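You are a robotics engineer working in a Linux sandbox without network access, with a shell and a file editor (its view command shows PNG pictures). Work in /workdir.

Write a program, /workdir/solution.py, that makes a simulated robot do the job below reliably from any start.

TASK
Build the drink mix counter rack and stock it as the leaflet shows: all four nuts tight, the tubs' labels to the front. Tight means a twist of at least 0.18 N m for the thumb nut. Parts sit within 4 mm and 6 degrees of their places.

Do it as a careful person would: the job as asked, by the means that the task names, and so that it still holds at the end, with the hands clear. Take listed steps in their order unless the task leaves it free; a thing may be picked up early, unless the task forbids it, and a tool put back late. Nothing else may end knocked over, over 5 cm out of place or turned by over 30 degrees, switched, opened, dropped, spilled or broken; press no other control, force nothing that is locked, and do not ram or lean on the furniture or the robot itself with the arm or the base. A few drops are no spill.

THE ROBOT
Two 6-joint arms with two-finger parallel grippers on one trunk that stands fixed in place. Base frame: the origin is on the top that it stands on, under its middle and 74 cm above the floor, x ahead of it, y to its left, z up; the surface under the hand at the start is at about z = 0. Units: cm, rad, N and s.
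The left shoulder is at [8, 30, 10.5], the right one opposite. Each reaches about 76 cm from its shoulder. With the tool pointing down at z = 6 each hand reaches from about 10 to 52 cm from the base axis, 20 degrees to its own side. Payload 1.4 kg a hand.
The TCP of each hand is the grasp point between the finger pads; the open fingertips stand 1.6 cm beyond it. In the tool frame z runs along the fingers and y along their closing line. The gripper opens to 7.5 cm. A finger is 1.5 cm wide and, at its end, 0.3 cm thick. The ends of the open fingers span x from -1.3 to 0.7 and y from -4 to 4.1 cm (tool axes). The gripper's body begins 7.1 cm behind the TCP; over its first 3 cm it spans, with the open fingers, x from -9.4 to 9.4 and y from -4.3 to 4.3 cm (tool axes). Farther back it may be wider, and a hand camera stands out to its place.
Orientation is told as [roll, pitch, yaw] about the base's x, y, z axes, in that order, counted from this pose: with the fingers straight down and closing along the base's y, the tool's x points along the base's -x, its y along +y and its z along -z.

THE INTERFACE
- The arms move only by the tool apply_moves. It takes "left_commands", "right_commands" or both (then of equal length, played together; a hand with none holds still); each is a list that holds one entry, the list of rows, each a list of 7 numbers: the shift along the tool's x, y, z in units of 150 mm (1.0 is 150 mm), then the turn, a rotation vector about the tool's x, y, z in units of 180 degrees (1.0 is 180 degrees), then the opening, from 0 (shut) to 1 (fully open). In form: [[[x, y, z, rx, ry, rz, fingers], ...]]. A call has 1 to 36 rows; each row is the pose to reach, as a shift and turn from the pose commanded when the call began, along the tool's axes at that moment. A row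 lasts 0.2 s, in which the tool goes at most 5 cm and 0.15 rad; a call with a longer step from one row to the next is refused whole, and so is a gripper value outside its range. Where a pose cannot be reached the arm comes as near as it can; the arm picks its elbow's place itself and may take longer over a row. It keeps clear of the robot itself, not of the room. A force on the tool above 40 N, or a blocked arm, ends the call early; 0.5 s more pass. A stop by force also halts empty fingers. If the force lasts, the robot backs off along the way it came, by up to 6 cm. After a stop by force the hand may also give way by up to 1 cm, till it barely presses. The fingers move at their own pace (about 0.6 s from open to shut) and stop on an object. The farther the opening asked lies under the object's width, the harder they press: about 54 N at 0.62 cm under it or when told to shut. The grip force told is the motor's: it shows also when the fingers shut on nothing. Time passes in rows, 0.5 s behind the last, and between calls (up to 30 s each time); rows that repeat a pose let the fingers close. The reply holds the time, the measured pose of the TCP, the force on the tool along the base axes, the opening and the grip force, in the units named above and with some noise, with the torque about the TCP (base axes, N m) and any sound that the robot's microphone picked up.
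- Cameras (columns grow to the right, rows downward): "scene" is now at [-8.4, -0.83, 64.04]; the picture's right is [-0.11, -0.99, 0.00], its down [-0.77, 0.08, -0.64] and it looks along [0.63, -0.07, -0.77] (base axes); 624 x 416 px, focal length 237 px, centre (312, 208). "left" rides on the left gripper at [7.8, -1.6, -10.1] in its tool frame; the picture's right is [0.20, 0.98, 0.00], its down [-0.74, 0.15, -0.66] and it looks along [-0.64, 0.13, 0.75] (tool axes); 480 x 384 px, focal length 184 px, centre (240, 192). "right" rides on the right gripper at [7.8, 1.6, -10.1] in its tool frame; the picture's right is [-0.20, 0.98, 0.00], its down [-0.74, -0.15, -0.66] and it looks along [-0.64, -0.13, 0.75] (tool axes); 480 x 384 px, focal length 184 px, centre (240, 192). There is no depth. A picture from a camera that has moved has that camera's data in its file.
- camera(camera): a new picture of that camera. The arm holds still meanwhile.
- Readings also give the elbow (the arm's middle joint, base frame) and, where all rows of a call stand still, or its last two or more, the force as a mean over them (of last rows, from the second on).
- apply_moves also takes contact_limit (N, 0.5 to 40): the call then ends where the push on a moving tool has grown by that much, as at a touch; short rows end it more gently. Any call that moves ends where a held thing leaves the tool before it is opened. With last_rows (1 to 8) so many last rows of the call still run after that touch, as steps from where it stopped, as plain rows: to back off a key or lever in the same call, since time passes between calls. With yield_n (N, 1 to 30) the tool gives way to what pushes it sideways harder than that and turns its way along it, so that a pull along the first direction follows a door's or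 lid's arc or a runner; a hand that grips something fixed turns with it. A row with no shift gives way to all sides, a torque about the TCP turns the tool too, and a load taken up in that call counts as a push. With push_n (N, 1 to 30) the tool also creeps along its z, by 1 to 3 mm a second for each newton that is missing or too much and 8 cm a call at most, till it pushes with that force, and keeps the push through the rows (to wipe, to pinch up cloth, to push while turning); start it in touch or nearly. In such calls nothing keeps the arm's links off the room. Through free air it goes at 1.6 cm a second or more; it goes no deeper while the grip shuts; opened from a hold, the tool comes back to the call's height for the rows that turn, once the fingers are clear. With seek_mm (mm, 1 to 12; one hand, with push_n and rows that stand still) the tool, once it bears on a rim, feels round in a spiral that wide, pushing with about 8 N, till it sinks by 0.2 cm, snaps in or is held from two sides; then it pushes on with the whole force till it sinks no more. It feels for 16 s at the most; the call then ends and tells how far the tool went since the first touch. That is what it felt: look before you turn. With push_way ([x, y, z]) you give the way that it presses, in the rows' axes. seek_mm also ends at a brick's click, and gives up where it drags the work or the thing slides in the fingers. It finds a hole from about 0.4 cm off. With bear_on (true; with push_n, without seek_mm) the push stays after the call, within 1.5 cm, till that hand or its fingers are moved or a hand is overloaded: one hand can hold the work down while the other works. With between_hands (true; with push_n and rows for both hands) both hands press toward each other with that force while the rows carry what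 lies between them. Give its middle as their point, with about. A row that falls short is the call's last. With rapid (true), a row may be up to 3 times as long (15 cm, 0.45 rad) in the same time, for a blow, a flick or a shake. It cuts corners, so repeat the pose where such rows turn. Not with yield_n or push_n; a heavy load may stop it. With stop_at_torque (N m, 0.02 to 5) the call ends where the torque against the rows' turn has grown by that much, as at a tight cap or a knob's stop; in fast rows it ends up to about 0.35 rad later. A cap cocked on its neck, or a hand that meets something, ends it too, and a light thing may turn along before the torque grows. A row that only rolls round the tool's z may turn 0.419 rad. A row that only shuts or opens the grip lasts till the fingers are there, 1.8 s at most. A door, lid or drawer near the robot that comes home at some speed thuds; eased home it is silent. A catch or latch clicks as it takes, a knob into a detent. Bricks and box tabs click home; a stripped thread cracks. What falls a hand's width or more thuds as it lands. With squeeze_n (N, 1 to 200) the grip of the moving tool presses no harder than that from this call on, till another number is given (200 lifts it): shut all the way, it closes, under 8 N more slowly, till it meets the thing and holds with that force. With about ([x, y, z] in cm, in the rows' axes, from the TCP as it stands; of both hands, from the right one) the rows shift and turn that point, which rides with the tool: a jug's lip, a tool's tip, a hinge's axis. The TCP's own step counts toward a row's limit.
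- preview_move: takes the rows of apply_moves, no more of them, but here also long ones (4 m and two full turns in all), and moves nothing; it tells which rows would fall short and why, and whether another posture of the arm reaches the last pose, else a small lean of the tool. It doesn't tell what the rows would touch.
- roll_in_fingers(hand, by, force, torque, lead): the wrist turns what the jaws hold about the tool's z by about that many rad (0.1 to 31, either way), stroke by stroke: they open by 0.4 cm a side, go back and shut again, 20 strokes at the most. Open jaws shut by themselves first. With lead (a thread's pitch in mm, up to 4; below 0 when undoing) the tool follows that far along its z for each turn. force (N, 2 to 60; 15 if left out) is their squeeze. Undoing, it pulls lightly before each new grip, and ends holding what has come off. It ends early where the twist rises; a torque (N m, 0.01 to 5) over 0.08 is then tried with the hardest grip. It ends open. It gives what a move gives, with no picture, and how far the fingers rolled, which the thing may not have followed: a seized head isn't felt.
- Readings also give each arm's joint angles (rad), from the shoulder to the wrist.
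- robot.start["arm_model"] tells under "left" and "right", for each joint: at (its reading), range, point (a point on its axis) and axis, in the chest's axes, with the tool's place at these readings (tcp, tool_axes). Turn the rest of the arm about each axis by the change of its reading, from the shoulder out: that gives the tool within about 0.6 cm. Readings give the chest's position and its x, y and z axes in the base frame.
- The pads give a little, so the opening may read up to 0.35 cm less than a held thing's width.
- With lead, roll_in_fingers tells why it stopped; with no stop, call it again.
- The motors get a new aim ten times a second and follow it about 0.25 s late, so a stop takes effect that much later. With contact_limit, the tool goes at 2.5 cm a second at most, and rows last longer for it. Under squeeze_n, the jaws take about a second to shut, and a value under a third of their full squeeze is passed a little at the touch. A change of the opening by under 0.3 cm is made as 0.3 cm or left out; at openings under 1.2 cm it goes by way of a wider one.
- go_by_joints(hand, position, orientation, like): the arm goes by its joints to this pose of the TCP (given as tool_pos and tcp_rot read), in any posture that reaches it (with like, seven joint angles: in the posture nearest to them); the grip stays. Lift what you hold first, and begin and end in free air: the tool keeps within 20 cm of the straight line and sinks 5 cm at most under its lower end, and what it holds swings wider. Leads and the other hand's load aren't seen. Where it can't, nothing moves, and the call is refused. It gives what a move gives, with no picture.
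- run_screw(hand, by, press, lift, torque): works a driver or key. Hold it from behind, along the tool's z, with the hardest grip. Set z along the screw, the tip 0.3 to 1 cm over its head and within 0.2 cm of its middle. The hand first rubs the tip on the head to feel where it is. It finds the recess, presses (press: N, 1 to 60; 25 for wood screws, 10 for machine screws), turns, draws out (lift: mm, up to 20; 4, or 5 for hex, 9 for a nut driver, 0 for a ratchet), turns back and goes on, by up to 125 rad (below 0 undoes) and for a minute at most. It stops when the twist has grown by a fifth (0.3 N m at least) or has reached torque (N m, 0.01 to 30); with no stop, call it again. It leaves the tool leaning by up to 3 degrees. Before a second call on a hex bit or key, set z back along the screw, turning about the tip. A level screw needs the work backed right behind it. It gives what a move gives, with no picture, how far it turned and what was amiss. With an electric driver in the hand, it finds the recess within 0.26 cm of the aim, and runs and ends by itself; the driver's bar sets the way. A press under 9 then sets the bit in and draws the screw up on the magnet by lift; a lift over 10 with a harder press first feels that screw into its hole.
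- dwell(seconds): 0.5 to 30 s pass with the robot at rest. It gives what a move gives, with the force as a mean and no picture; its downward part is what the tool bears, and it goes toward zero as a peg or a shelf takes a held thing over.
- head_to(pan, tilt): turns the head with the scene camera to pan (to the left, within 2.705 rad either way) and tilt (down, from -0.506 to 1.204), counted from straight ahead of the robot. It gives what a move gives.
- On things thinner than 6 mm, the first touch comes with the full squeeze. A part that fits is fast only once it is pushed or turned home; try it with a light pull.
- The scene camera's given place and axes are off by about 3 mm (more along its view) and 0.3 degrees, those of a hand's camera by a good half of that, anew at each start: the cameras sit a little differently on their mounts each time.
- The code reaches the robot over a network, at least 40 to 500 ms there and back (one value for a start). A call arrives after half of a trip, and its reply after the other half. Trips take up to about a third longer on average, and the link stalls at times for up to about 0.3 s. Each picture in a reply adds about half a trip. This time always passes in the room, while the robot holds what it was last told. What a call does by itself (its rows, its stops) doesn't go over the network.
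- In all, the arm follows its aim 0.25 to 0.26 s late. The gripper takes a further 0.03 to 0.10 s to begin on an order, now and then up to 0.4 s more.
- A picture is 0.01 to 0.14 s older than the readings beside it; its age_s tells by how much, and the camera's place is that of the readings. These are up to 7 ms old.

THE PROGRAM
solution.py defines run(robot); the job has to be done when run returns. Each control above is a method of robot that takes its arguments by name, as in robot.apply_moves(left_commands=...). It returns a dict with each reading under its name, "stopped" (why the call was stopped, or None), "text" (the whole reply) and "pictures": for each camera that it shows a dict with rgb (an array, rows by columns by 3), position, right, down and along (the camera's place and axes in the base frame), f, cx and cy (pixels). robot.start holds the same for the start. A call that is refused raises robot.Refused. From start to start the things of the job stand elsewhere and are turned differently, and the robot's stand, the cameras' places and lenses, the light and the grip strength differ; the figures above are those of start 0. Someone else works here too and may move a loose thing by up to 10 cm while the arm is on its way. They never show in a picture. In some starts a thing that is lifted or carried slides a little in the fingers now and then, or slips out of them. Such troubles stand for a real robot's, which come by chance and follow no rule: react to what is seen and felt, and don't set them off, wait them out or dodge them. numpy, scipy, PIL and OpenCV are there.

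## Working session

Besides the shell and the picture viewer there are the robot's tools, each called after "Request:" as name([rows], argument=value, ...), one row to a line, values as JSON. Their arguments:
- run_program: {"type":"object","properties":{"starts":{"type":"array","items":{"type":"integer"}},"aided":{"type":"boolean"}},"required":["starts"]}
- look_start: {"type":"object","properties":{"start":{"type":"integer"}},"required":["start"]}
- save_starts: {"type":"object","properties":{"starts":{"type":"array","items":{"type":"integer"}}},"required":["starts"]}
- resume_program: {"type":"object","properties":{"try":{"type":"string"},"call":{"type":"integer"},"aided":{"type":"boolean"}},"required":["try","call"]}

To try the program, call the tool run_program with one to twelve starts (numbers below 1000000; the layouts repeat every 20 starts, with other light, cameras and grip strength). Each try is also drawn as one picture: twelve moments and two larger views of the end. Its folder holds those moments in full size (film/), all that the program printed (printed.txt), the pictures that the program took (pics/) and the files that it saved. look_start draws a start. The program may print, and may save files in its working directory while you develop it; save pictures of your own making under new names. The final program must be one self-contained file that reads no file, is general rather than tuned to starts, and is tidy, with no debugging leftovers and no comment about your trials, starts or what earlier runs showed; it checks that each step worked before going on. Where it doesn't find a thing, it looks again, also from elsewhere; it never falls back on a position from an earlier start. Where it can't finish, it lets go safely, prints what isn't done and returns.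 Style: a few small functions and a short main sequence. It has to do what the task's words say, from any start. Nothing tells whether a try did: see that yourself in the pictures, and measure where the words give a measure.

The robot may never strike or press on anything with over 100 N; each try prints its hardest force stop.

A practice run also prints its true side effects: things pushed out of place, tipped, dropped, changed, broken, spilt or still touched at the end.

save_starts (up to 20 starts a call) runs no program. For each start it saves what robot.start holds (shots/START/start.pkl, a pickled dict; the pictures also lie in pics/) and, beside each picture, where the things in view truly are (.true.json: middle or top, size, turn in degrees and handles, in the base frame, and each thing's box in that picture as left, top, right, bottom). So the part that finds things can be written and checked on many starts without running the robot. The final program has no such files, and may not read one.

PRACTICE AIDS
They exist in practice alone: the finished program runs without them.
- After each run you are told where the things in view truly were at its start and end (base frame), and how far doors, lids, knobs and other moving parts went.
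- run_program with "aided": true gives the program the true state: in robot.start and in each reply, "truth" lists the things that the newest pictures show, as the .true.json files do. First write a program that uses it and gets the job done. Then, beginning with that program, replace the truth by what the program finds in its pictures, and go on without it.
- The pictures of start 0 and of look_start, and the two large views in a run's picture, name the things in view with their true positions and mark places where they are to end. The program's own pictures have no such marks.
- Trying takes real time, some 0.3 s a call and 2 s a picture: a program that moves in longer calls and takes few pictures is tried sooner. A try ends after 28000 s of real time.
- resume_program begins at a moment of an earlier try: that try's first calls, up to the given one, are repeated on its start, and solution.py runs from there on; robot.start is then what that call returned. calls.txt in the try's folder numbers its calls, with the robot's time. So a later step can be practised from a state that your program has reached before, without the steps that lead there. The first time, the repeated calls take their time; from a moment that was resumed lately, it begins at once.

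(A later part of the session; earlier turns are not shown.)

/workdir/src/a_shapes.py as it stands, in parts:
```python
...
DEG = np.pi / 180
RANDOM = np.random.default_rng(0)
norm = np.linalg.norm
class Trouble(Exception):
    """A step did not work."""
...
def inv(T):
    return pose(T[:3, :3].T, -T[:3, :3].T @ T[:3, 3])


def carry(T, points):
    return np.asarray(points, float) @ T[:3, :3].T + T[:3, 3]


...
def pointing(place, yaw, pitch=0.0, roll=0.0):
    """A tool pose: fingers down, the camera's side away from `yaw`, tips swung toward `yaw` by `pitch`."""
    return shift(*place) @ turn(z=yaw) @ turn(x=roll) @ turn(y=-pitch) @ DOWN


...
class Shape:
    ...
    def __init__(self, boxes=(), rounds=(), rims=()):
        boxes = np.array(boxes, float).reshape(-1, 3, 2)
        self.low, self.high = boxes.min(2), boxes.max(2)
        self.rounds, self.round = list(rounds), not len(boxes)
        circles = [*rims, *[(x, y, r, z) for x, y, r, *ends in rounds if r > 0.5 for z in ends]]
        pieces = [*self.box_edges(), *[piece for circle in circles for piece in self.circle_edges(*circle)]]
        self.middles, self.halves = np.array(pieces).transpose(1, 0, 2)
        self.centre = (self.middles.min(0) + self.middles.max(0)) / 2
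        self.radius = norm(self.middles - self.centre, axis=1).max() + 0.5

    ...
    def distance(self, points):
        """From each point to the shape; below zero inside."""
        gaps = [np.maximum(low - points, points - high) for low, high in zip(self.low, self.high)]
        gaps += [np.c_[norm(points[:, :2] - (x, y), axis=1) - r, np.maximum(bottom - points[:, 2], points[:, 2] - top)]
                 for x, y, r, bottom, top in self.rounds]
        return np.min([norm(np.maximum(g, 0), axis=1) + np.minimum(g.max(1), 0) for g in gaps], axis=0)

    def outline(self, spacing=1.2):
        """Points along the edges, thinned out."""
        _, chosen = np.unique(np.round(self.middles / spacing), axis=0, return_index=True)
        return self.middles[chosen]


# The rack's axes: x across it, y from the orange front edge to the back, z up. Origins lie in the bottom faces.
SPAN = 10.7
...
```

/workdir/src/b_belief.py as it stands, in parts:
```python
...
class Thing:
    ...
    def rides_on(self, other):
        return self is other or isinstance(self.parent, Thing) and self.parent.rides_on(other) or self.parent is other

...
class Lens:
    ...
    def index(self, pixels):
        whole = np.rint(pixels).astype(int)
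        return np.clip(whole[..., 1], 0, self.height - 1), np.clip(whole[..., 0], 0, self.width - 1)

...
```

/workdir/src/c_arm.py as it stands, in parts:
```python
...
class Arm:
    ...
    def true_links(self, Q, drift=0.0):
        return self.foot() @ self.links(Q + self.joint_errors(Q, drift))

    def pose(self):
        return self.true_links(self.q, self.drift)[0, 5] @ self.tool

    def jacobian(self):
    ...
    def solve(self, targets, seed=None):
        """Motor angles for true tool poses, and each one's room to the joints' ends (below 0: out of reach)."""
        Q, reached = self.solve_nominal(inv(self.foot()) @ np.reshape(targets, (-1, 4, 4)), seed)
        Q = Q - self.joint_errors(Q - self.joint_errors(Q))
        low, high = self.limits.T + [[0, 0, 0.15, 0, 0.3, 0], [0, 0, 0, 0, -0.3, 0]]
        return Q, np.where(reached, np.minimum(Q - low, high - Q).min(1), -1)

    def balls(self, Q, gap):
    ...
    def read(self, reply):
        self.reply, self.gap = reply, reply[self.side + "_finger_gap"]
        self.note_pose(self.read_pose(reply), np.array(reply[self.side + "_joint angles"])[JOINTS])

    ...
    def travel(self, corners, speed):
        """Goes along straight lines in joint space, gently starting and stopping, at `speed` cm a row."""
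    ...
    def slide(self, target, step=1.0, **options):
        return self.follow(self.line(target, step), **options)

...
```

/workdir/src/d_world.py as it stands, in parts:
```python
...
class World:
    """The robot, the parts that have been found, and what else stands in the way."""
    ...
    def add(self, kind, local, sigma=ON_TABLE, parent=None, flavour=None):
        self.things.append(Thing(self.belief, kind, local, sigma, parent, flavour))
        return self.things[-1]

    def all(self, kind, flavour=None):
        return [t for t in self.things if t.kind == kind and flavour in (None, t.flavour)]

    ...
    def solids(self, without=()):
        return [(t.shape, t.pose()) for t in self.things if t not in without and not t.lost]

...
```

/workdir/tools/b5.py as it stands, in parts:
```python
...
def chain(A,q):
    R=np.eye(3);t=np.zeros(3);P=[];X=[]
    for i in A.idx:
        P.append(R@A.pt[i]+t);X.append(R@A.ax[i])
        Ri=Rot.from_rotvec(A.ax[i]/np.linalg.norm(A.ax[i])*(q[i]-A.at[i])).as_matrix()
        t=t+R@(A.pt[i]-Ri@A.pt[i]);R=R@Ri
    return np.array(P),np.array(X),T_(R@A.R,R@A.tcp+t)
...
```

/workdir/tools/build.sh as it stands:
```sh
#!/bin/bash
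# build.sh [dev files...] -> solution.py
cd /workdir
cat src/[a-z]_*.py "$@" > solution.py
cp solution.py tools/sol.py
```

```bash
cd /workdir; python3 - <<'EOF'
p='/workdir/src/a_shapes.py';s=open(p).read()
a=s.index("    def outline(");b=s.index("# The rack's axes")
s=s[:a]+'''    def filling(self, spacing=1.6):
        """Points that stand for the shape when it is moved among others."""
        grids = [itertools.product(*[np.linspace(a, b, int((b - a) / spacing) + 2) for a, b in zip(low, high)])
                 for low, high in zip(self.low, self.high)]
        points = np.array([*itertools.chain(*grids), *self.middles, *[(x, y, z) for x, y, _, _, z in self.rounds]])
        return points[np.unique(np.round(points / spacing * 1.3), axis=0, return_index=True)[1]]


'''+s[b:]
s=s.replace("""        self.middles, self.halves = np.array(pieces).transpose(1, 0, 2)
""","""        self.middles, self.halves = np.array(pieces).transpose(1, 0, 2)
        self.points = self.filling()
""")
s=s.replace("self.radius = norm(self.middles - self.centre, axis=1).max() + 0.5","self.radius = norm(self.points - self.centre, axis=1).max() + 0.5")
open(p,'w').write(s)

p='/workdir/src/c_arm.py';s=open(p).read()
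s=s.replace("""    def pose(self):
        return self.true_links(self.q, self.drift)[0, 5] @ self.tool
""","""    def poses(self, Q, drift=0.0):
        return self.true_links(np.atleast_2d(Q), drift)[:, 5] @ self.tool

    def pose(self):
        return self.poses(self.q, self.drift)[0]
""")
s=s.replace("""        low, high = self.limits.T + [[0, 0, 0.15, 0, 0.3, 0], [0, 0, 0, 0, -0.3, 0]]
        return Q, np.where(reached, np.minimum(Q - low, high - Q).min(1), -1)
""","""        return Q, np.where(reached, self.room(Q), -1)

    def room(self, Q):
        low, high = self.limits.T + [[0, 0, 0.15, 0, 0.3, 0], [0, 0, 0, 0, -0.3, 0]]
        return np.minimum(Q - low, high - Q).min(-1)

    def bearing(self, place):
        return np.arctan2(place[1] - self.pivots[0, 1], place[0] - self.pivots[0, 0])

    def ahead(self, bearing, reach, height, pitch):
        \"\"\"A pose in the arm's own plane.\"\"\"
        place = self.pivots[0, :2] + reach * np.array([np.cos(bearing), np.sin(bearing)])
        return pointing((*place, height), bearing, pitch)
""")
open(p,'w').write(s)
EOF
cat >> src/d_world.py <<'EOF'

    def load(self, arm):
        return [t for t in self.things if t.rides_on(arm) and not t.lost]

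    def gaps(self, balls, without=()):
        """For each row of balls, its least distance from the parts and fixtures."""
        flat = balls.reshape(-1, 4)
        least = np.full(len(flat), 5.0)
        for shape, T in self.solids(without) + self.fixtures:
            near = norm(flat[:, :3] - carry(T, shape.centre), axis=1) - flat[:, 3] - shape.radius < least
            if near.any():
                least[near] = np.minimum(least[near], shape.distance(carry(inv(T), flat[near, :3])) - flat[near, 3])
        return least.reshape(balls.shape[:2]).min(1)

    def clearance(self, arm, Q, gap=None, without=(), loaded=True):
        """For each row of angles, how near the arm and its load come to anything."""
        load = self.load(arm)
        whole = arm.balls(Q, arm.gap if gap is None else gap)
        balls, least = whole[:, 3:], np.inf
        if load and loaded:
            points = np.concatenate([carry(inv(arm.pose()) @ t.pose(), t.shape.points) for t in load])
            T = arm.poses(Q)
            points = np.pad(points @ T[:, :3, :3].transpose(0, 2, 1) + T[:, None, :3, 3], ((0, 0), (0, 0), (0, 1)))
            balls, least = np.concatenate([balls, points], 1), ball_gaps(points, whole[:, :7])
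        other = self.other(arm)
        apart = ball_gaps(balls[:, ::1 + balls.shape[1] // 100], other.balls(other.q, other.gap)) - 1.5
        return np.min(np.broadcast_arrays(least, apart, self.gaps(balls, [*without, *load]),
                                          (balls[..., 2] - balls[..., 3]).min(1)), axis=0)

    def go(self, arm, goal, margin=1.8):
        """Moves the arm to these motor angles, round everything that is in the way."""
        weights = np.array([35, 35, 25, 18, 18, 8])
        nodes = np.linspace(arm.q, goal, 400) + RANDOM.normal(size=(400, 6)) * [0.3, 0.35, 0.35, 0.35, 0.12, 0.25]
        nodes = nodes[arm.room(nodes) > 0.05]
        for margin in (margin, 0.7 * margin, 0.4 * margin):
            corners = find_way(arm.q, goal, nodes, weights, lambda Q: self.clearance(arm, Q), margin)
            if corners is not None:
                break
        else:
            raise Trouble(f"the {arm.side} arm finds no free way")
        stopped = arm.travel(corners[1:], 2.6 if self.load(arm) else 3.8)
        if stopped:
            raise Trouble(f"the {arm.side} arm was stopped on its way: {stopped}")

    def park(self, arm):
        self.go(arm, arm.solve(arm.ahead(arm.sign * 75 * DEG, *PARKED))[0][0])


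def ball_gaps(some, others):
    """For each row, the least distance between two sets of balls."""
    apart = norm(some[:, :, None, :3] - others[:, None, :, :3], axis=3)
    return (apart - some[:, :, None, 3] - others[:, None, :, 3]).min((1, 2))


def find_way(start, goal, nodes, weights, clearance, margin):
    """The corners of a short way over the nodes that keeps the margin, save where its ends force it nearer."""
    ends = np.array([start, goal])
    at_ends = np.minimum(clearance(ends), margin) - 0.1

    def free(points):
        from_ends = norm((points[:, None] - ends) * weights, axis=2)
        return clearance(points) >= np.minimum(margin, (at_ends + 0.12 * from_ends).min(1))

    def passable(a, b):
        points = np.linspace(a, b, int(norm((b - a) * weights)) + 3)
        return free(points[::5]).all() and free(points).all()

    if passable(start, goal):
        return ends
    nodes = np.r_[ends, nodes[free(nodes)]]
    lengths, passed = norm((nodes[:, None] - nodes) * weights, axis=2) ** 1.1 + 4, set()
    for _ in range(250):
        totals, previous = dijkstra(lengths, indices=1, return_predecessors=True)
        if np.isinf(totals[0]):
            break
        way = [0]
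        while way[-1] != 1:
            way.append(previous[way[-1]])
        for a, b in zip(way, way[1:]):
            if (a, b) not in passed and not passable(nodes[a], nodes[b]):
                lengths[a, b] = lengths[b, a] = 0
                break
            passed.add((a, b))
        else:
            return nodes[way]
    return None
EOF
sed -i 's/^POLE = Shape.*/PARKED = 32, 28, 42 * DEG\nPOLE = Shape(rounds=[(-1, 0, 5.2, 0, 2), (-1.5, 0, 3.5, 0, 65)])/' src/d_world.py
cat > dev/x1.py <<'EOF'
def run(robot):
    w = World(robot)
    for arm in w.arms:
        b = arm.bearing(arm.pose()[:3, 3])
        arm.slide(arm.ahead(b, 24, 22, 32 * DEG), 3)
        w.park(arm)
        print(arm.q / DEG, arm.reply[arm.side + '_tool_pos'])
    log = [dict(robot.start), dict(arm.reply)]
    log.append(robot.camera(camera='scene'))
    pan, tilt = robot.start['head pan, tilt']
    for d in (-0.45, 0.45):
        robot.head_to(pan=pan + d, tilt=tilt - 0.1)
        log.append(robot.camera(camera='scene'))
    pickle.dump(log, open('log.pkl', 'wb'))
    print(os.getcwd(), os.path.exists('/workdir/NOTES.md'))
EOF
tools/build.sh dev/dev.py dev/x1.py; python3 -c "
import json,glob
s={}
for f in glob.glob('/workdir/shots/*/pics/*.true.json'):
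    d=json.load(open(f));d=d if isinstance(d,list) else d.get('things',d)
    for e in d:
        c=e.get('centre') or e.get('top');s.setdefault(e['name'],[]).append(list(c)+list(e['size']))
import numpy as np
for k,v in s.items(): v=np.array(v);print(k,len(v),v.min(0)[:2],v.max(0)[:2],v[0,3:])
"
```

```text
counter rack base 60 [ 23.3 -20.9] [33.3 13.8] [25.  19.5  2.6]
side frame 120 [33.6  1.5] [43.7 41.8] [ 1.2 17.  19.4]
header sign 60 [36.1 11.8] [43.8 47. ] [25.   0.4  7.2]
small shelf 120 [ 18.6 -49.7] [34.2 -6. ] [25.   5.6  1.8]
orange drink mix tub 180 [ 40.5 -39.6] [53.7 26.6] [4.3 4.3 6.2]
lemon drink mix tub 174 [ 40.  -49.7] [62.  17.9] [4.3 4.3 6.2]
thumb nut 240 [ 7.  -9.3] [34.7 42.1] [2.6 2.6 1.5]
green spray bottle 6 [28.9 48.2] [28.9 48.2] [ 5.   3.6 11.8]
```

Request:
run_program(starts=[100,101,102,103,104,105,106,108,110,113,115,119], aided=true)

```text
start 100: the program ran to its end; ended at 16 s after 9 calls; force stops 0; side effects: none; picture: runs/008_start100/film.png
truly, at the start (base frame, cm): counter rack base middle [30.5, -19.2, 1.3], turned -87.0 degrees; side frame middle [42.7, 11.4, 10.7], turned -98.0 degrees; side frame middle [42.0, 6.2, 10.7], turned -98.0 degrees; header sign middle [43.4, 16.5, 4.6], turned -8.0 degrees; small shelf middle [33.6, -38.0, 0.9], turned 0.0 degrees; orange drink mix tub middle [45.5, -4.6, 3.1], turned -54.0 degrees; orange drink mix tub middle [49.0, -29.0, 3.1], turned -50.0 degrees; orange drink mix tub middle [50.5, -36.5, 3.1], turned -105.0 degrees; small shelf middle [31.1, -46.7, 0.9], turned 4.0 degrees; lemon drink mix tub middle [48.9, -13.2, 3.1], turned -133.0 degrees; lemon drink mix tub middle [49.7, -20.4, 3.1], turned -77.0 degrees; lemon drink mix tub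 middle [49.5, -49.1, 3.1], turned 76.0 degrees; thumb nut middle [17.5, 16.0, 0.8], turned -64.0 degrees; thumb nut middle [26.5, 8.9, 0.8], turned -77.0 degrees; thumb nut middle [18.0, 2.3, 0.8], turned -60.0 degrees; thumb nut middle [28.7, -2.2, 0.8], turned -77.0 degrees
truly, at the end (base frame, cm): counter rack base middle [30.5, -19.2, 1.3], turned -87.0 degrees; side frame middle [42.7, 11.4, 10.7], turned -98.0 degrees; side frame middle [42.0, 6.2, 10.7], turned -98.0 degrees; header sign middle [43.4, 16.5, 4.6], turned -8.0 degrees; small shelf middle [33.6, -38.0, 0.9], turned 0.0 degrees; orange drink mix tub middle [45.5, -4.6, 3.1], turned -54.0 degrees; orange drink mix tub middle [49.0, -29.0, 3.1], turned -50.0 degrees; orange drink mix tub middle [50.5, -36.5, 3.1], turned -105.0 degrees; small shelf middle [31.1, -46.7, 0.9], turned 4.0 degrees; lemon drink mix tub middle [48.9, -13.2, 3.1], turned -133.0 degrees; lemon drink mix tub middle [49.7, -20.4, 3.1], turned -77.0 degrees; lemon drink mix tub middle [49.5, -49.1, 3.1], turned 76.0 degrees; thumb nut middle [17.5, 16.0, 0.8], turned -64.0 degrees; thumb nut middle [26.5, 8.9, 0.8], turned -77.0 degrees; thumb nut middle [18.0, 2.3, 0.8], turned -60.0 degrees; thumb nut middle [28.7, -2.2, 0.8], turned -77.0 degrees
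[-74.18 -10.13  84.86  63.38  90.34   0.19] [14.68, 60.98, 27.88]
[-74.1   -9.91  84.31  64.01  90.19   0.67] [14.77, -60.87, 27.97]
/workdir/runs/008_start100 True

start 101: the program ran to its end; ended at 15 s after 9 calls; force stops 0; side effects: none; picture: runs/008_start101/film.png
truly, at the start (base frame, cm): counter rack base middle [32.7, -8.0, 1.3], turned -90.0 degrees; side frame middle [40.7, 16.3, 10.7], turned -93.0 degrees; side frame middle [40.4, 11.1, 10.7], turned -93.0 degrees; header sign middle [41.0, 21.5, 4.6], turned -3.0 degrees; small shelf middle [30.5, -31.2, 0.9], turned 180.0 degrees; orange drink mix tub middle [47.9, 3.6, 3.1], turned -64.0 degrees; orange drink mix tub middle [49.4, -20.2, 3.1], turned -22.0 degrees; orange drink mix tub middle [50.4, -27.5, 3.1], turned -32.0 degrees; small shelf middle [31.8, -40.3, 0.9], turned 1.0 degrees; lemon drink mix tub middle [48.8, -4.5, 3.1], turned -130.0 degrees; lemon drink mix tub middle [48.6, -12.4, 3.1], turned -82.0 degrees; lemon drink mix tub middle [58.1, -32.2, 3.1], turned 16.0 degrees; thumb nut middle [11.8, 22.2, 0.8], turned -57.0 degrees; thumb nut middle [19.5, 21.7, 0.8], turned 104.0 degrees; thumb nut middle [26.6, 13.5, 0.8], turned -74.0 degrees; thumb nut middle [11.2, -0.6, 0.8], turned -172.0 degrees
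truly, at the end (base frame, cm): counter rack base middle [32.7, -8.0, 1.3], turned -90.0 degrees; side frame middle [40.7, 16.3, 10.7], turned -93.0 degrees; side frame middle [40.4, 11.1, 10.7], turned -93.0 degrees; header sign middle [41.0, 21.5, 4.6], turned -3.0 degrees; small shelf middle [30.5, -31.2, 0.9], turned 180.0 degrees; orange drink mix tub middle [47.9, 3.6, 3.1], turned -64.0 degrees; orange drink mix tub middle [49.4, -20.2, 3.1], turned -22.0 degrees; orange drink mix tub middle [50.4, -27.5, 3.1], turned -32.0 degrees; small shelf middle [31.8, -40.3, 0.9], turned 1.0 degrees; lemon drink mix tub middle [48.8, -4.5, 3.1], turned -130.0 degrees; lemon drink mix tub middle [48.6, -12.4, 3.1], turned -82.0 degrees; lemon drink mix tub middle [58.1, -32.2, 3.1], turned 16.0 degrees; thumb nut middle [11.8, 22.2, 0.8], turned -57.0 degrees; thumb nut middle [19.5, 21.7, 0.8], turned 104.0 degrees; thumb nut middle [26.6, 13.5, 0.8], turned -74.0 degrees; thumb nut middle [11.2, -0.6, 0.8], turned -172.0 degrees
[-74.26  -9.93  84.53  63.57  90.18  -0.05] [14.67, 61.03, 27.97]
[-74.62 -10.44  85.6   63.14  89.84  -0.31] [14.52, -60.91, 27.69]
/workdir/runs/008_start101 True

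start 102: the program ran to its end; ended at 14 s after 9 calls; force stops 0; side effects: none; picture: runs/008_start102/film.png
truly, at the start (base frame, cm): counter rack base middle [27.9, -20.9, 1.3], turned 8.0 degrees; side frame middle [41.8, 9.4, 10.7], turned -97.0 degrees; side frame middle [41.2, 4.2, 10.7], turned -97.0 degrees; header sign middle [42.5, 14.5, 4.6], turned -7.0 degrees; small shelf middle [33.7, -38.4, 0.9], turned -5.0 degrees; orange drink mix tub middle [40.5, -5.0, 3.1], turned -83.0 degrees; orange drink mix tub middle [47.9, -29.0, 3.1], turned -35.0 degrees; orange drink mix tub middle [53.7, -38.4, 3.1], turned -97.0 degrees; small shelf middle [24.1, -49.2, 0.9], turned -4.0 degrees; lemon drink mix tub middle [49.1, -8.7, 3.1], turned -124.0 degrees; lemon drink mix tub middle [49.8, -18.7, 3.1], turned -60.0 degrees; lemon drink mix tub middle [55.0, -48.1, 3.1], turned -29.0 degrees; thumb nut middle [22.1, 19.1, 0.8], turned -100.0 degrees; thumb nut middle [18.2, 4.6, 0.8], turned -83.0 degrees; thumb nut middle [18.7, -2.0, 0.8], turned -67.0 degrees; thumb nut middle [25.3, 1.2, 0.8], turned -165.0 degrees
truly, at the end (base frame, cm): counter rack base middle [27.9, -20.9, 1.3], turned 8.0 degrees; side frame middle [41.8, 9.4, 10.7], turned -97.0 degrees; side frame middle [41.2, 4.2, 10.7], turned -97.0 degrees; header sign middle [42.5, 14.5, 4.6], turned -7.0 degrees; small shelf middle [33.7, -38.4, 0.9], turned -5.0 degrees; orange drink mix tub middle [40.5, -5.0, 3.1], turned -83.0 degrees; orange drink mix tub middle [47.9, -29.0, 3.1], turned -35.0 degrees; orange drink mix tub middle [53.7, -38.4, 3.1], turned -97.0 degrees; small shelf middle [24.1, -49.2, 0.9], turned -4.0 degrees; lemon drink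 mix tub middle [49.1, -8.7, 3.1], turned -124.0 degrees; lemon drink mix tub middle [49.8, -18.7, 3.1], turned -60.0 degrees; lemon drink mix tub middle [55.0, -48.1, 3.1], turned -29.0 degrees; thumb nut middle [22.1, 19.1, 0.8], turned -100.0 degrees; thumb nut middle [18.2, 4.6, 0.8], turned -83.0 degrees; thumb nut middle [18.7, -2.0, 0.8], turned -67.0 degrees; thumb nut middle [25.3, 1.2, 0.8], turned -165.0 degrees
[-74.66 -10.28  84.76  63.92  90.92   0.26] [14.23, 60.87, 27.93]
[-74.52 -10.36  85.36  63.12  90.18  -0.23] [14.52, -61.0, 27.79]
/workdir/runs/008_start102 True

start 103: the program ran to its end; ended at 17 s after 9 calls; force stops 0; side effects: none; picture: runs/008_start103/film.png
truly, at the start (base frame, cm): counter rack base middle [28.5, -19.1, 1.3], turned -85.0 degrees; side frame middle [43.1, 6.6, 10.7], turned -97.0 degrees; side frame middle [42.5, 1.5, 10.7], turned -97.0 degrees; header sign middle [43.8, 11.8, 4.6], turned -7.0 degrees; small shelf middle [25.5, -38.2, 0.9], turned -2.0 degrees; orange drink mix tub middle [48.0, -6.5, 3.1], turned -65.0 degrees; orange drink mix tub middle [50.0, -29.1, 3.1], turned -48.0 degrees; orange drink mix tub middle [45.3, -36.9, 3.1], turned -96.0 degrees; small shelf middle [33.2, -47.2, 0.9], turned 3.0 degrees; lemon drink mix tub middle [48.0, -14.0, 3.1], turned -130.0 degrees; lemon drink mix tub middle [50.7, -21.0, 3.1], turned -84.0 degrees; thumb nut middle [22.2, 16.0, 0.8], turned -91.0 degrees; thumb nut middle [20.4, 4.6, 0.8], turned 175.0 degrees; thumb nut middle [12.9, -1.8, 0.8], turned -93.0 degrees; thumb nut middle [22.8, -2.0, 0.8], turned -117.0 degrees; green spray bottle middle [28.9, 48.2, 5.9], turned -90.0 degrees
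truly, at the end (base frame, cm): counter rack base middle [28.5, -19.1, 1.3], turned -85.0 degrees; side frame middle [43.1, 6.6, 10.7], turned -97.0 degrees; side frame middle [42.5, 1.5, 10.7], turned -97.0 degrees; header sign middle [43.8, 11.8, 4.6], turned -7.0 degrees; small shelf middle [25.5, -38.2, 0.9], turned -2.0 degrees; orange drink mix tub middle [48.0, -6.5, 3.1], turned -65.0 degrees; orange drink mix tub middle [50.0, -29.1, 3.1], turned -48.0 degrees; orange drink mix tub middle [45.3, -36.9, 3.1], turned -96.0 degrees; small shelf middle [33.2, -47.2, 0.9], turned 3.0 degrees; lemon drink mix tub middle [48.0, -14.0, 3.1], turned -130.0 degrees; lemon drink mix tub middle [50.7, -21.0, 3.1], turned -84.0 degrees; lemon drink mix tub middle [55.7, -44.1, 3.1], turned -77.0 degrees; thumb nut middle [22.2, 16.0, 0.8], turned -91.0 degrees; thumb nut middle [20.4, 4.6, 0.8], turned 175.0 degrees; thumb nut middle [12.9, -1.8, 0.8], turned -93.0 degrees; thumb nut middle [22.8, -2.0, 0.8], turned -117.0 degrees
[-74.77 -10.24  84.83  63.54  90.22   0.25] [14.38, 60.98, 27.94]
[-74.84 -10.25  85.12  63.54  90.09  -0.1 ] [14.35, -60.94, 27.77]
/workdir/runs/008_start103 True

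start 104: the program ran to its end; ended at 15 s after 9 calls; force stops 0; side effects: none; picture: runs/008_start104/film.png
truly, at the start (base frame, cm): counter rack base middle [23.3, -13.6, 1.3], turned -88.0 degrees; side frame middle [36.3, 14.1, 10.7], turned -98.0 degrees; side frame middle [35.5, 8.9, 10.7], turned -98.0 degrees; header sign middle [37.0, 19.2, 4.6], turned -8.0 degrees; small shelf middle [26.0, -33.2, 0.9], turned -2.0 degrees; orange drink mix tub middle [41.9, 1.2, 3.1], turned -76.0 degrees; orange drink mix tub middle [43.3, -24.6, 3.1], turned -71.0 degrees; orange drink mix tub middle [43.0, -32.8, 3.1], turned -88.0 degrees; small shelf middle [28.8, -41.7, 0.9], turned -1.0 degrees; lemon drink mix tub middle [40.0, -9.3, 3.1], turned -128.0 degrees; lemon drink mix tub middle [46.5, -16.7, 3.1], turned -91.0 degrees; lemon drink mix tub middle [45.9, -42.7, 3.1], turned 150.0 degrees; thumb nut middle [14.2, 17.5, 0.8], turned -146.0 degrees; thumb nut middle [12.9, 8.7, 0.8], turned -61.0 degrees; thumb nut middle [21.1, 9.8, 0.8], turned -106.0 degrees; thumb nut middle [18.7, 2.6, 0.8], turned -77.0 degrees
truly, at the end (base frame, cm): counter rack base middle [23.3, -13.6, 1.3], turned -88.0 degrees; side frame middle [36.3, 14.1, 10.7], turned -98.0 degrees; side frame middle [35.5, 8.9, 10.7], turned -98.0 degrees; header sign middle [37.0, 19.2, 4.6], turned -8.0 degrees; small shelf middle [26.0, -33.2, 0.9], turned -2.0 degrees; orange drink mix tub middle [41.9, 1.2, 3.1], turned -76.0 degrees; orange drink mix tub middle [43.3, -24.6, 3.1], turned -71.0 degrees; orange drink mix tub middle [43.0, -32.8, 3.1], turned -88.0 degrees; small shelf middle [28.8, -41.7, 0.9], turned -1.0 degrees; lemon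 drink mix tub middle [40.0, -9.3, 3.1], turned -128.0 degrees; lemon drink mix tub middle [46.5, -16.7, 3.1], turned -91.0 degrees; lemon drink mix tub middle [45.9, -42.7, 3.1], turned 150.0 degrees; thumb nut middle [14.2, 17.5, 0.8], turned -146.0 degrees; thumb nut middle [12.9, 8.7, 0.8], turned -61.0 degrees; thumb nut middle [21.1, 9.8, 0.8], turned -106.0 degrees; thumb nut middle [18.7, 2.6, 0.8], turned -77.0 degrees
[-74.68 -10.02  85.07  63.07  90.08  -0.36] [14.48, 61.14, 27.78]
[-74.12  -9.63  84.06  63.8   90.42   0.36] [14.74, -61.11, 28.02]
/workdir/runs/008_start104 True

start 105: the program ran to its end; ended at 14 s after 9 calls; force stops 0; side effects: none; picture: runs/008_start105/film.png
truly, at the start (base frame, cm): counter rack base middle [26.1, -13.4, 1.3], turned 97.0 degrees; side frame middle [36.5, 14.3, 10.7], turned -85.0 degrees; side frame middle [36.9, 9.1, 10.7], turned -85.0 degrees; header sign middle [36.1, 19.4, 4.6], turned 5.0 degrees; small shelf middle [26.4, -32.5, 0.9], turned 1.0 degrees; orange drink mix tub middle [43.7, -1.8, 3.1], turned -79.0 degrees; orange drink mix tub middle [42.7, -24.3, 3.1], turned -23.0 degrees; orange drink mix tub middle [44.7, -31.4, 3.1], turned -101.0 degrees; small shelf middle [22.6, -41.7, 0.9], turned 6.0 degrees; lemon drink mix tub middle [41.8, -9.1, 3.1], turned -132.0 degrees; lemon drink mix tub middle [45.1, -16.6, 3.1], turned -89.0 degrees; lemon drink mix tub middle [50.6, -40.8, 3.1], turned -65.0 degrees; thumb nut middle [15.6, 22.3, 0.8], turned -78.0 degrees; thumb nut middle [11.1, 10.6, 0.8], turned -70.0 degrees; thumb nut middle [7.0, 4.9, 0.8], turned -92.0 degrees; thumb nut middle [8.9, -0.6, 0.8], turned -66.0 degrees
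truly, at the end (base frame, cm): counter rack base middle [26.1, -13.4, 1.3], turned 97.0 degrees; side frame middle [36.5, 14.3, 10.7], turned -85.0 degrees; side frame middle [36.9, 9.1, 10.7], turned -85.0 degrees; header sign middle [36.1, 19.4, 4.6], turned 5.0 degrees; small shelf middle [26.4, -32.5, 0.9], turned 1.0 degrees; orange drink mix tub middle [43.7, -1.8, 3.1], turned -79.0 degrees; orange drink mix tub middle [42.7, -24.3, 3.1], turned -23.0 degrees; orange drink mix tub middle [44.7, -31.4, 3.1], turned -101.0 degrees; small shelf middle [22.6, -41.7, 0.9], turned 6.0 degrees; lemon drink mix tub middle [41.8, -9.1, 3.1], turned -132.0 degrees; lemon drink mix tub middle [45.1, -16.6, 3.1], turned -89.0 degrees; lemon drink mix tub middle [50.6, -40.8, 3.1], turned -65.0 degrees; thumb nut middle [15.6, 22.3, 0.8], turned -78.0 degrees; thumb nut middle [11.1, 10.6, 0.8], turned -70.0 degrees; thumb nut middle [7.0, 4.9, 0.8], turned -92.0 degrees; thumb nut middle [8.9, -0.6, 0.8], turned -66.0 degrees
[-74.45 -10.11  84.95  63.39  90.3   -0.1 ] [14.52, 61.01, 27.84]
[-74.72 -10.03  84.79  63.46  89.65   0.51] [14.61, -61.01, 27.87]
/workdir/runs/008_start105 True

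start 106: the program ran to its end; ended at 14 s after 9 calls; force stops 0; side effects: none; picture: runs/008_start106/film.png
truly, at the start (base frame, cm): counter rack base middle [33.3, 3.3, 1.3], turned -91.0 degrees; side frame middle [40.0, 30.6, 10.7], turned -99.0 degrees; side frame middle [39.2, 25.5, 10.7], turned -99.0 degrees; header sign middle [40.8, 35.8, 4.6], turned -9.0 degrees; small shelf middle [23.7, -14.7, 0.9], turned -4.0 degrees; orange drink mix tub middle [48.8, 15.3, 3.1], turned -55.0 degrees; orange drink mix tub middle [48.7, -9.1, 3.1], turned -21.0 degrees; orange drink mix tub middle [42.6, -20.1, 3.1], turned -88.0 degrees; small shelf middle [34.2, -29.1, 0.9], turned 6.0 degrees; lemon drink mix tub middle [49.5, 7.0, 3.1], turned -137.0 degrees; lemon drink mix tub middle [47.4, -0.2, 3.1], turned -81.0 degrees; lemon drink mix tub middle [55.7, -23.6, 3.1], turned -84.0 degrees; thumb nut middle [24.0, 39.2, 0.8], turned 31.0 degrees; thumb nut middle [12.8, 21.9, 0.8], turned -78.0 degrees; thumb nut middle [19.9, 12.9, 0.8], turned -62.0 degrees; thumb nut middle [13.3, 6.5, 0.8], turned 49.0 degrees
truly, at the end (base frame, cm): counter rack base middle [33.3, 3.3, 1.3], turned -91.0 degrees; side frame middle [40.0, 30.6, 10.7], turned -99.0 degrees; side frame middle [39.2, 25.5, 10.7], turned -99.0 degrees; header sign middle [40.8, 35.8, 4.6], turned -9.0 degrees; small shelf middle [23.7, -14.7, 0.9], turned -4.0 degrees; orange drink mix tub middle [48.8, 15.3, 3.1], turned -55.0 degrees; orange drink mix tub middle [48.7, -9.1, 3.1], turned -21.0 degrees; orange drink mix tub middle [42.6, -20.1, 3.1], turned -88.0 degrees; small shelf middle [34.2, -29.1, 0.9], turned 6.0 degrees; lemon drink mix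 tub middle [49.5, 7.0, 3.1], turned -137.0 degrees; lemon drink mix tub middle [47.4, -0.2, 3.1], turned -81.0 degrees; lemon drink mix tub middle [55.7, -23.6, 3.1], turned -84.0 degrees; thumb nut middle [24.0, 39.2, 0.8], turned 31.0 degrees; thumb nut middle [12.8, 21.9, 0.8], turned -78.0 degrees; thumb nut middle [19.9, 12.9, 0.8], turned -62.0 degrees; thumb nut middle [13.3, 6.5, 0.8], turned 49.0 degrees
[-74.55 -10.82  85.88  63.06  90.43   0.17] [14.4, 60.8, 27.74]
[-74.48 -10.2   84.69  63.8   90.5    0.3 ] [14.45, -60.91, 27.97]
/workdir/runs/008_start106 True

start 108: the program ran to its end; ended at 14 s after 9 calls; force stops 0; side effects: none; picture: runs/008_start108/film.png
truly, at the start (base frame, cm): counter rack base middle [26.7, -13.6, 1.3], turned -84.0 degrees; side frame middle [36.9, 14.1, 10.7], turned -89.0 degrees; side frame middle [37.0, 8.9, 10.7], turned -89.0 degrees; header sign middle [36.9, 19.3, 4.6], turned 1.0 degrees; small shelf middle [26.8, -32.9, 0.9], turned 4.0 degrees; orange drink mix tub middle [45.4, 1.3, 3.1], turned -127.0 degrees; orange drink mix tub middle [45.5, -23.8, 3.1], turned -47.0 degrees; orange drink mix tub middle [45.5, -31.5, 3.1], turned -105.0 degrees; small shelf middle [23.6, -42.9, 0.9], turned 5.0 degrees; lemon drink mix tub middle [44.9, -8.2, 3.1], turned -124.0 degrees; lemon drink mix tub middle [42.2, -15.4, 3.1], turned -102.0 degrees; lemon drink mix tub middle [41.7, -42.7, 3.1], turned -52.0 degrees; thumb nut middle [13.5, 20.2, 0.8], turned -107.0 degrees; thumb nut middle [12.9, 5.9, 0.8], turned -107.0 degrees; thumb nut middle [7.5, 1.8, 0.8], turned -73.0 degrees; thumb nut middle [8.2, -7.8, 0.8], turned -3.0 degrees
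truly, at the end (base frame, cm): counter rack base middle [26.7, -13.6, 1.3], turned -84.0 degrees; side frame middle [36.9, 14.1, 10.7], turned -89.0 degrees; side frame middle [37.0, 8.9, 10.7], turned -89.0 degrees; header sign middle [36.9, 19.3, 4.6], turned 1.0 degrees; small shelf middle [26.8, -32.9, 0.9], turned 4.0 degrees; orange drink mix tub middle [45.4, 1.3, 3.1], turned -127.0 degrees; orange drink mix tub middle [45.5, -23.8, 3.1], turned -47.0 degrees; orange drink mix tub middle [45.5, -31.5, 3.1], turned -105.0 degrees; small shelf middle [23.6, -42.9, 0.9], turned 5.0 degrees; lemon drink mix tub middle [44.9, -8.2, 3.1], turned -124.0 degrees; lemon drink mix tub middle [42.2, -15.4, 3.1], turned -102.0 degrees; lemon drink mix tub middle [41.7, -42.7, 3.1], turned -52.0 degrees; thumb nut middle [13.5, 20.2, 0.8], turned -107.0 degrees; thumb nut middle [12.9, 5.9, 0.8], turned -107.0 degrees; thumb nut middle [7.5, 1.8, 0.8], turned -73.0 degrees; thumb nut middle [8.2, -7.8, 0.8], turned -3.0 degrees
[-74.28 -10.43  84.87  63.74  90.13   0.02] [14.63, 60.76, 27.98]
[-75.16 -10.52  85.6   63.15  89.63  -0.29] [14.3, -60.95, 27.71]
/workdir/runs/008_start108 True

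start 110: the program ran to its end; ended at 15 s after 9 calls; force stops 0; side effects: none; picture: runs/008_start110/film.png
truly, at the start (base frame, cm): counter rack base middle [25.3, 13.8, 1.3], turned 9.0 degrees; side frame middle [40.9, 41.8, 10.7], turned -98.0 degrees; side frame middle [40.2, 36.6, 10.7], turned -98.0 degrees; header sign middle [41.6, 47.0, 4.6], turned -8.0 degrees; small shelf middle [19.7, -6.0, 0.9], turned 5.0 degrees; orange drink mix tub middle [47.5, 26.6, 3.1], turned -77.0 degrees; orange drink mix tub middle [42.1, -4.4, 3.1], turned -5.0 degrees; orange drink mix tub middle [50.4, -5.2, 3.1], turned -110.0 degrees; small shelf middle [32.1, -15.8, 0.9], turned -1.0 degrees; lemon drink mix tub middle [50.3, 17.9, 3.1], turned -144.0 degrees; lemon drink mix tub middle [50.4, 5.3, 3.1], turned -53.0 degrees; lemon drink mix tub middle [57.1, -13.5, 3.1], turned -29.0 degrees; thumb nut middle [16.8, 42.1, 0.8], turned -58.0 degrees; thumb nut middle [21.9, 38.0, 0.8], turned -121.0 degrees; thumb nut middle [27.1, 36.9, 0.8], turned 77.0 degrees; thumb nut middle [26.3, 30.1, 0.8], turned -107.0 degrees
truly, at the end (base frame, cm): counter rack base middle [25.3, 13.8, 1.3], turned 9.0 degrees; side frame middle [40.9, 41.8, 10.7], turned -98.0 degrees; side frame middle [40.2, 36.6, 10.7], turned -98.0 degrees; header sign middle [41.6, 47.0, 4.6], turned -8.0 degrees; small shelf middle [19.7, -6.0, 0.9], turned 5.0 degrees; orange drink mix tub middle [47.5, 26.6, 3.1], turned -77.0 degrees; orange drink mix tub middle [42.1, -4.4, 3.1], turned -5.0 degrees; orange drink mix tub middle [50.4, -5.2, 3.1], turned -110.0 degrees; small shelf middle [32.1, -15.8, 0.9], turned -1.0 degrees; lemon drink mix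 tub middle [50.3, 17.9, 3.1], turned -144.0 degrees; lemon drink mix tub middle [50.4, 5.3, 3.1], turned -53.0 degrees; lemon drink mix tub middle [57.1, -13.5, 3.1], turned -29.0 degrees; thumb nut middle [16.8, 42.1, 0.8], turned -58.0 degrees; thumb nut middle [21.9, 38.0, 0.8], turned -121.0 degrees; thumb nut middle [27.1, 36.9, 0.8], turned 77.0 degrees; thumb nut middle [26.3, 30.1, 0.8], turned -107.0 degrees
[-75.01 -10.29  85.37  63.55  89.9   -0.44] [14.27, 60.91, 27.64]
[-74.84 -10.44  85.36  63.59  90.14   0.29] [14.33, -60.83, 27.71]
/workdir/runs/008_start110 True

start 113: the program ran to its end; ended at 14 s after 9 calls; force stops 0; side effects: none; picture: runs/008_start113/film.png
truly, at the start (base frame, cm): counter rack base middle [23.9, 3.2, 1.3], turned 7.0 degrees; side frame middle [41.9, 30.8, 10.7], turned -98.0 degrees; side frame middle [41.1, 25.6, 10.7], turned -98.0 degrees; header sign middle [42.6, 35.9, 4.6], turned -8.0 degrees; small shelf middle [18.6, -14.7, 0.9], turned -10.0 degrees; orange drink mix tub middle [45.9, 14.4, 3.1], turned -80.0 degrees; orange drink mix tub middle [41.4, -15.1, 3.1], turned -95.0 degrees; orange drink mix tub middle [50.6, -13.6, 3.1], turned -94.0 degrees; small shelf middle [27.2, -27.7, 0.9], turned -12.0 degrees; lemon drink mix tub middle [49.2, 6.3, 3.1], turned -134.0 degrees; lemon drink mix tub middle [48.4, -4.5, 3.1], turned -69.0 degrees; lemon drink mix tub middle [49.7, -23.9, 3.1], turned -26.0 degrees; thumb nut middle [20.3, 35.6, 0.8], turned -101.0 degrees; thumb nut middle [16.8, 19.7, 0.8], turned -111.0 degrees; thumb nut middle [30.3, 18.9, 0.8], turned -77.0 degrees; thumb nut middle [24.1, 19.5, 0.8], turned -77.0 degrees
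truly, at the end (base frame, cm): counter rack base middle [23.9, 3.2, 1.3], turned 7.0 degrees; side frame middle [41.9, 30.8, 10.7], turned -98.0 degrees; side frame middle [41.1, 25.6, 10.7], turned -98.0 degrees; header sign middle [42.6, 35.9, 4.6], turned -8.0 degrees; small shelf middle [18.6, -14.7, 0.9], turned -10.0 degrees; orange drink mix tub middle [45.9, 14.4, 3.1], turned -80.0 degrees; orange drink mix tub middle [41.4, -15.1, 3.1], turned -95.0 degrees; orange drink mix tub middle [50.6, -13.6, 3.1], turned -94.0 degrees; small shelf middle [27.2, -27.7, 0.9], turned -12.0 degrees; lemon drink mix tub middle [49.2, 6.3, 3.1], turned -134.0 degrees; lemon drink mix tub middle [48.4, -4.5, 3.1], turned -69.0 degrees; lemon drink mix tub middle [49.7, -23.9, 3.1], turned -26.0 degrees; thumb nut middle [20.3, 35.6, 0.8], turned -101.0 degrees; thumb nut middle [16.8, 19.7, 0.8], turned -111.0 degrees; thumb nut middle [30.3, 18.9, 0.8], turned -77.0 degrees; thumb nut middle [24.1, 19.5, 0.8], turned -77.0 degrees
[-74.85 -10.76  86.03  63.13  90.02   0.28] [14.36, 60.79, 27.59]
[-74.77  -9.59  83.88  64.21  90.87   0.08] [14.21, -61.12, 28.03]
/workdir/runs/008_start113 True

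start 115: the program ran to its end; ended at 15 s after 9 calls; force stops 0; side effects: none; picture: runs/008_start115/film.png
truly, at the start (base frame, cm): counter rack base middle [25.2, -13.6, 1.3], turned -97.0 degrees; side frame middle [36.1, 16.8, 10.7], turned -119.0 degrees; side frame middle [33.6, 12.3, 10.7], turned -119.0 degrees; header sign middle [38.7, 21.4, 4.6], turned -29.0 degrees; small shelf middle [28.1, -32.2, 0.9], turned -2.0 degrees; orange drink mix tub middle [40.8, 1.5, 3.1], turned -97.0 degrees; orange drink mix tub middle [42.9, -23.7, 3.1], turned -39.0 degrees; orange drink mix tub middle [44.7, -32.0, 3.1], turned -90.0 degrees; small shelf middle [25.8, -41.6, 0.9], turned 5.0 degrees; lemon drink mix tub middle [45.3, -8.3, 3.1], turned -126.0 degrees; lemon drink mix tub middle [44.0, -16.1, 3.1], turned -79.0 degrees; lemon drink mix tub middle [44.9, -43.6, 3.1], turned -38.0 degrees; thumb nut middle [12.0, 11.7, 0.8], turned -82.0 degrees; thumb nut middle [8.1, 6.2, 0.8], turned -57.0 degrees; thumb nut middle [15.8, 3.9, 0.8], turned -108.0 degrees; thumb nut middle [20.6, 6.9, 0.8], turned -91.0 degrees
truly, at the end (base frame, cm): counter rack base middle [25.2, -13.6, 1.3], turned -97.0 degrees; side frame middle [36.1, 16.8, 10.7], turned -119.0 degrees; side frame middle [33.6, 12.3, 10.7], turned -119.0 degrees; header sign middle [38.7, 21.4, 4.6], turned -29.0 degrees; small shelf middle [28.1, -32.2, 0.9], turned -2.0 degrees; orange drink mix tub middle [40.8, 1.5, 3.1], turned -97.0 degrees; orange drink mix tub middle [42.9, -23.7, 3.1], turned -39.0 degrees; orange drink mix tub middle [44.7, -32.0, 3.1], turned -90.0 degrees; small shelf middle [25.8, -41.6, 0.9], turned 5.0 degrees; lemon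 drink mix tub middle [45.3, -8.3, 3.1], turned -126.0 degrees; lemon drink mix tub middle [44.0, -16.1, 3.1], turned -79.0 degrees; lemon drink mix tub middle [44.9, -43.6, 3.1], turned -38.0 degrees; thumb nut middle [12.0, 11.7, 0.8], turned -82.0 degrees; thumb nut middle [8.1, 6.2, 0.8], turned -57.0 degrees; thumb nut middle [15.8, 3.9, 0.8], turned -108.0 degrees; thumb nut middle [20.6, 6.9, 0.8], turned -91.0 degrees
[-75.19 -10.37  85.32  63.45  90.12  -0.31] [14.11, 60.96, 27.75]
[-74.73 -10.19  84.67  63.92  90.11   0.12] [14.39, -60.87, 27.94]
/workdir/runs/008_start115 True

start 119: the program ran to its end; ended at 15 s after 9 calls; force stops 0; side effects: none; picture: runs/008_start119/film.png
truly, at the start (base frame, cm): counter rack base middle [24.0, -7.0, 1.3], turned -168.0 degrees; side frame middle [40.8, 20.4, 10.7], turned -120.0 degrees; side frame middle [38.2, 15.9, 10.7], turned -120.0 degrees; header sign middle [43.4, 24.9, 4.6], turned -30.0 degrees; small shelf middle [30.8, -28.8, 0.9], turned 11.0 degrees; orange drink mix tub middle [48.8, 3.7, 3.1], turned -76.0 degrees; orange drink mix tub middle [44.7, -19.1, 3.1], turned -21.0 degrees; orange drink mix tub middle [49.0, -30.8, 3.1], turned -115.0 degrees; small shelf middle [29.6, -39.7, 0.9], turned -176.0 degrees; lemon drink mix tub middle [49.1, -4.2, 3.1], turned 176.0 degrees; lemon drink mix tub middle [46.1, -11.1, 3.1], turned -74.0 degrees; lemon drink mix tub middle [58.0, -40.9, 3.1], turned 55.0 degrees; thumb nut middle [14.7, 14.4, 0.8], turned 171.0 degrees; thumb nut middle [22.2, 21.9, 0.8], turned -85.0 degrees; thumb nut middle [22.1, 16.2, 0.8], turned -118.0 degrees; thumb nut middle [17.3, 9.5, 0.8], turned -79.0 degrees
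truly, at the end (base frame, cm): counter rack base middle [24.0, -7.0, 1.3], turned -168.0 degrees; side frame middle [40.8, 20.4, 10.7], turned -120.0 degrees; side frame middle [38.2, 15.9, 10.7], turned -120.0 degrees; header sign middle [43.4, 24.9, 4.6], turned -30.0 degrees; small shelf middle [30.8, -28.8, 0.9], turned 11.0 degrees; orange drink mix tub middle [48.8, 3.7, 3.1], turned -76.0 degrees; orange drink mix tub middle [44.7, -19.1, 3.1], turned -21.0 degrees; orange drink mix tub middle [49.0, -30.8, 3.1], turned -115.0 degrees; small shelf middle [29.6, -39.7, 0.9], turned -176.0 degrees; lemon drink mix tub middle [49.1, -4.2, 3.1], turned 176.0 degrees; lemon drink mix tub middle [46.1, -11.1, 3.1], turned -74.0 degrees; lemon drink mix tub middle [58.0, -40.9, 3.1], turned 55.0 degrees; thumb nut middle [14.7, 14.4, 0.8], turned 171.0 degrees; thumb nut middle [22.2, 21.9, 0.8], turned -85.0 degrees; thumb nut middle [22.1, 16.2, 0.8], turned -118.0 degrees; thumb nut middle [17.3, 9.5, 0.8], turned -79.0 degrees
[-75.13 -10.4   85.01  63.51  89.79   0.03] [14.27, 60.95, 27.93]
[-75.01 -10.01  85.1   63.08  89.9    0.21] [14.39, -61.17, 27.76]
/workdir/runs/008_start119 True
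```

```bash
cd /workdir
python3 - <<'EOF'
import pickle,glob,cv2,numpy as np
ims=[]
for d in sorted(glob.glob('/workdir/runs/008_*')):
    L=pickle.load(open(d+'/log.pkl','rb'));im=L[2]['pictures']['scene']['rgb'][40:400,60:580,::-1].copy()
    cv2.putText(im,d[-3:],(3,14),0,.5,(0,255,255));ims.append(im)
cv2.imwrite('/workdir/view/a.png',np.vstack([np.hstack(ims[i:i+3]) for i in range(0,12,3)]))
EOF
```

```text
(no output)
```

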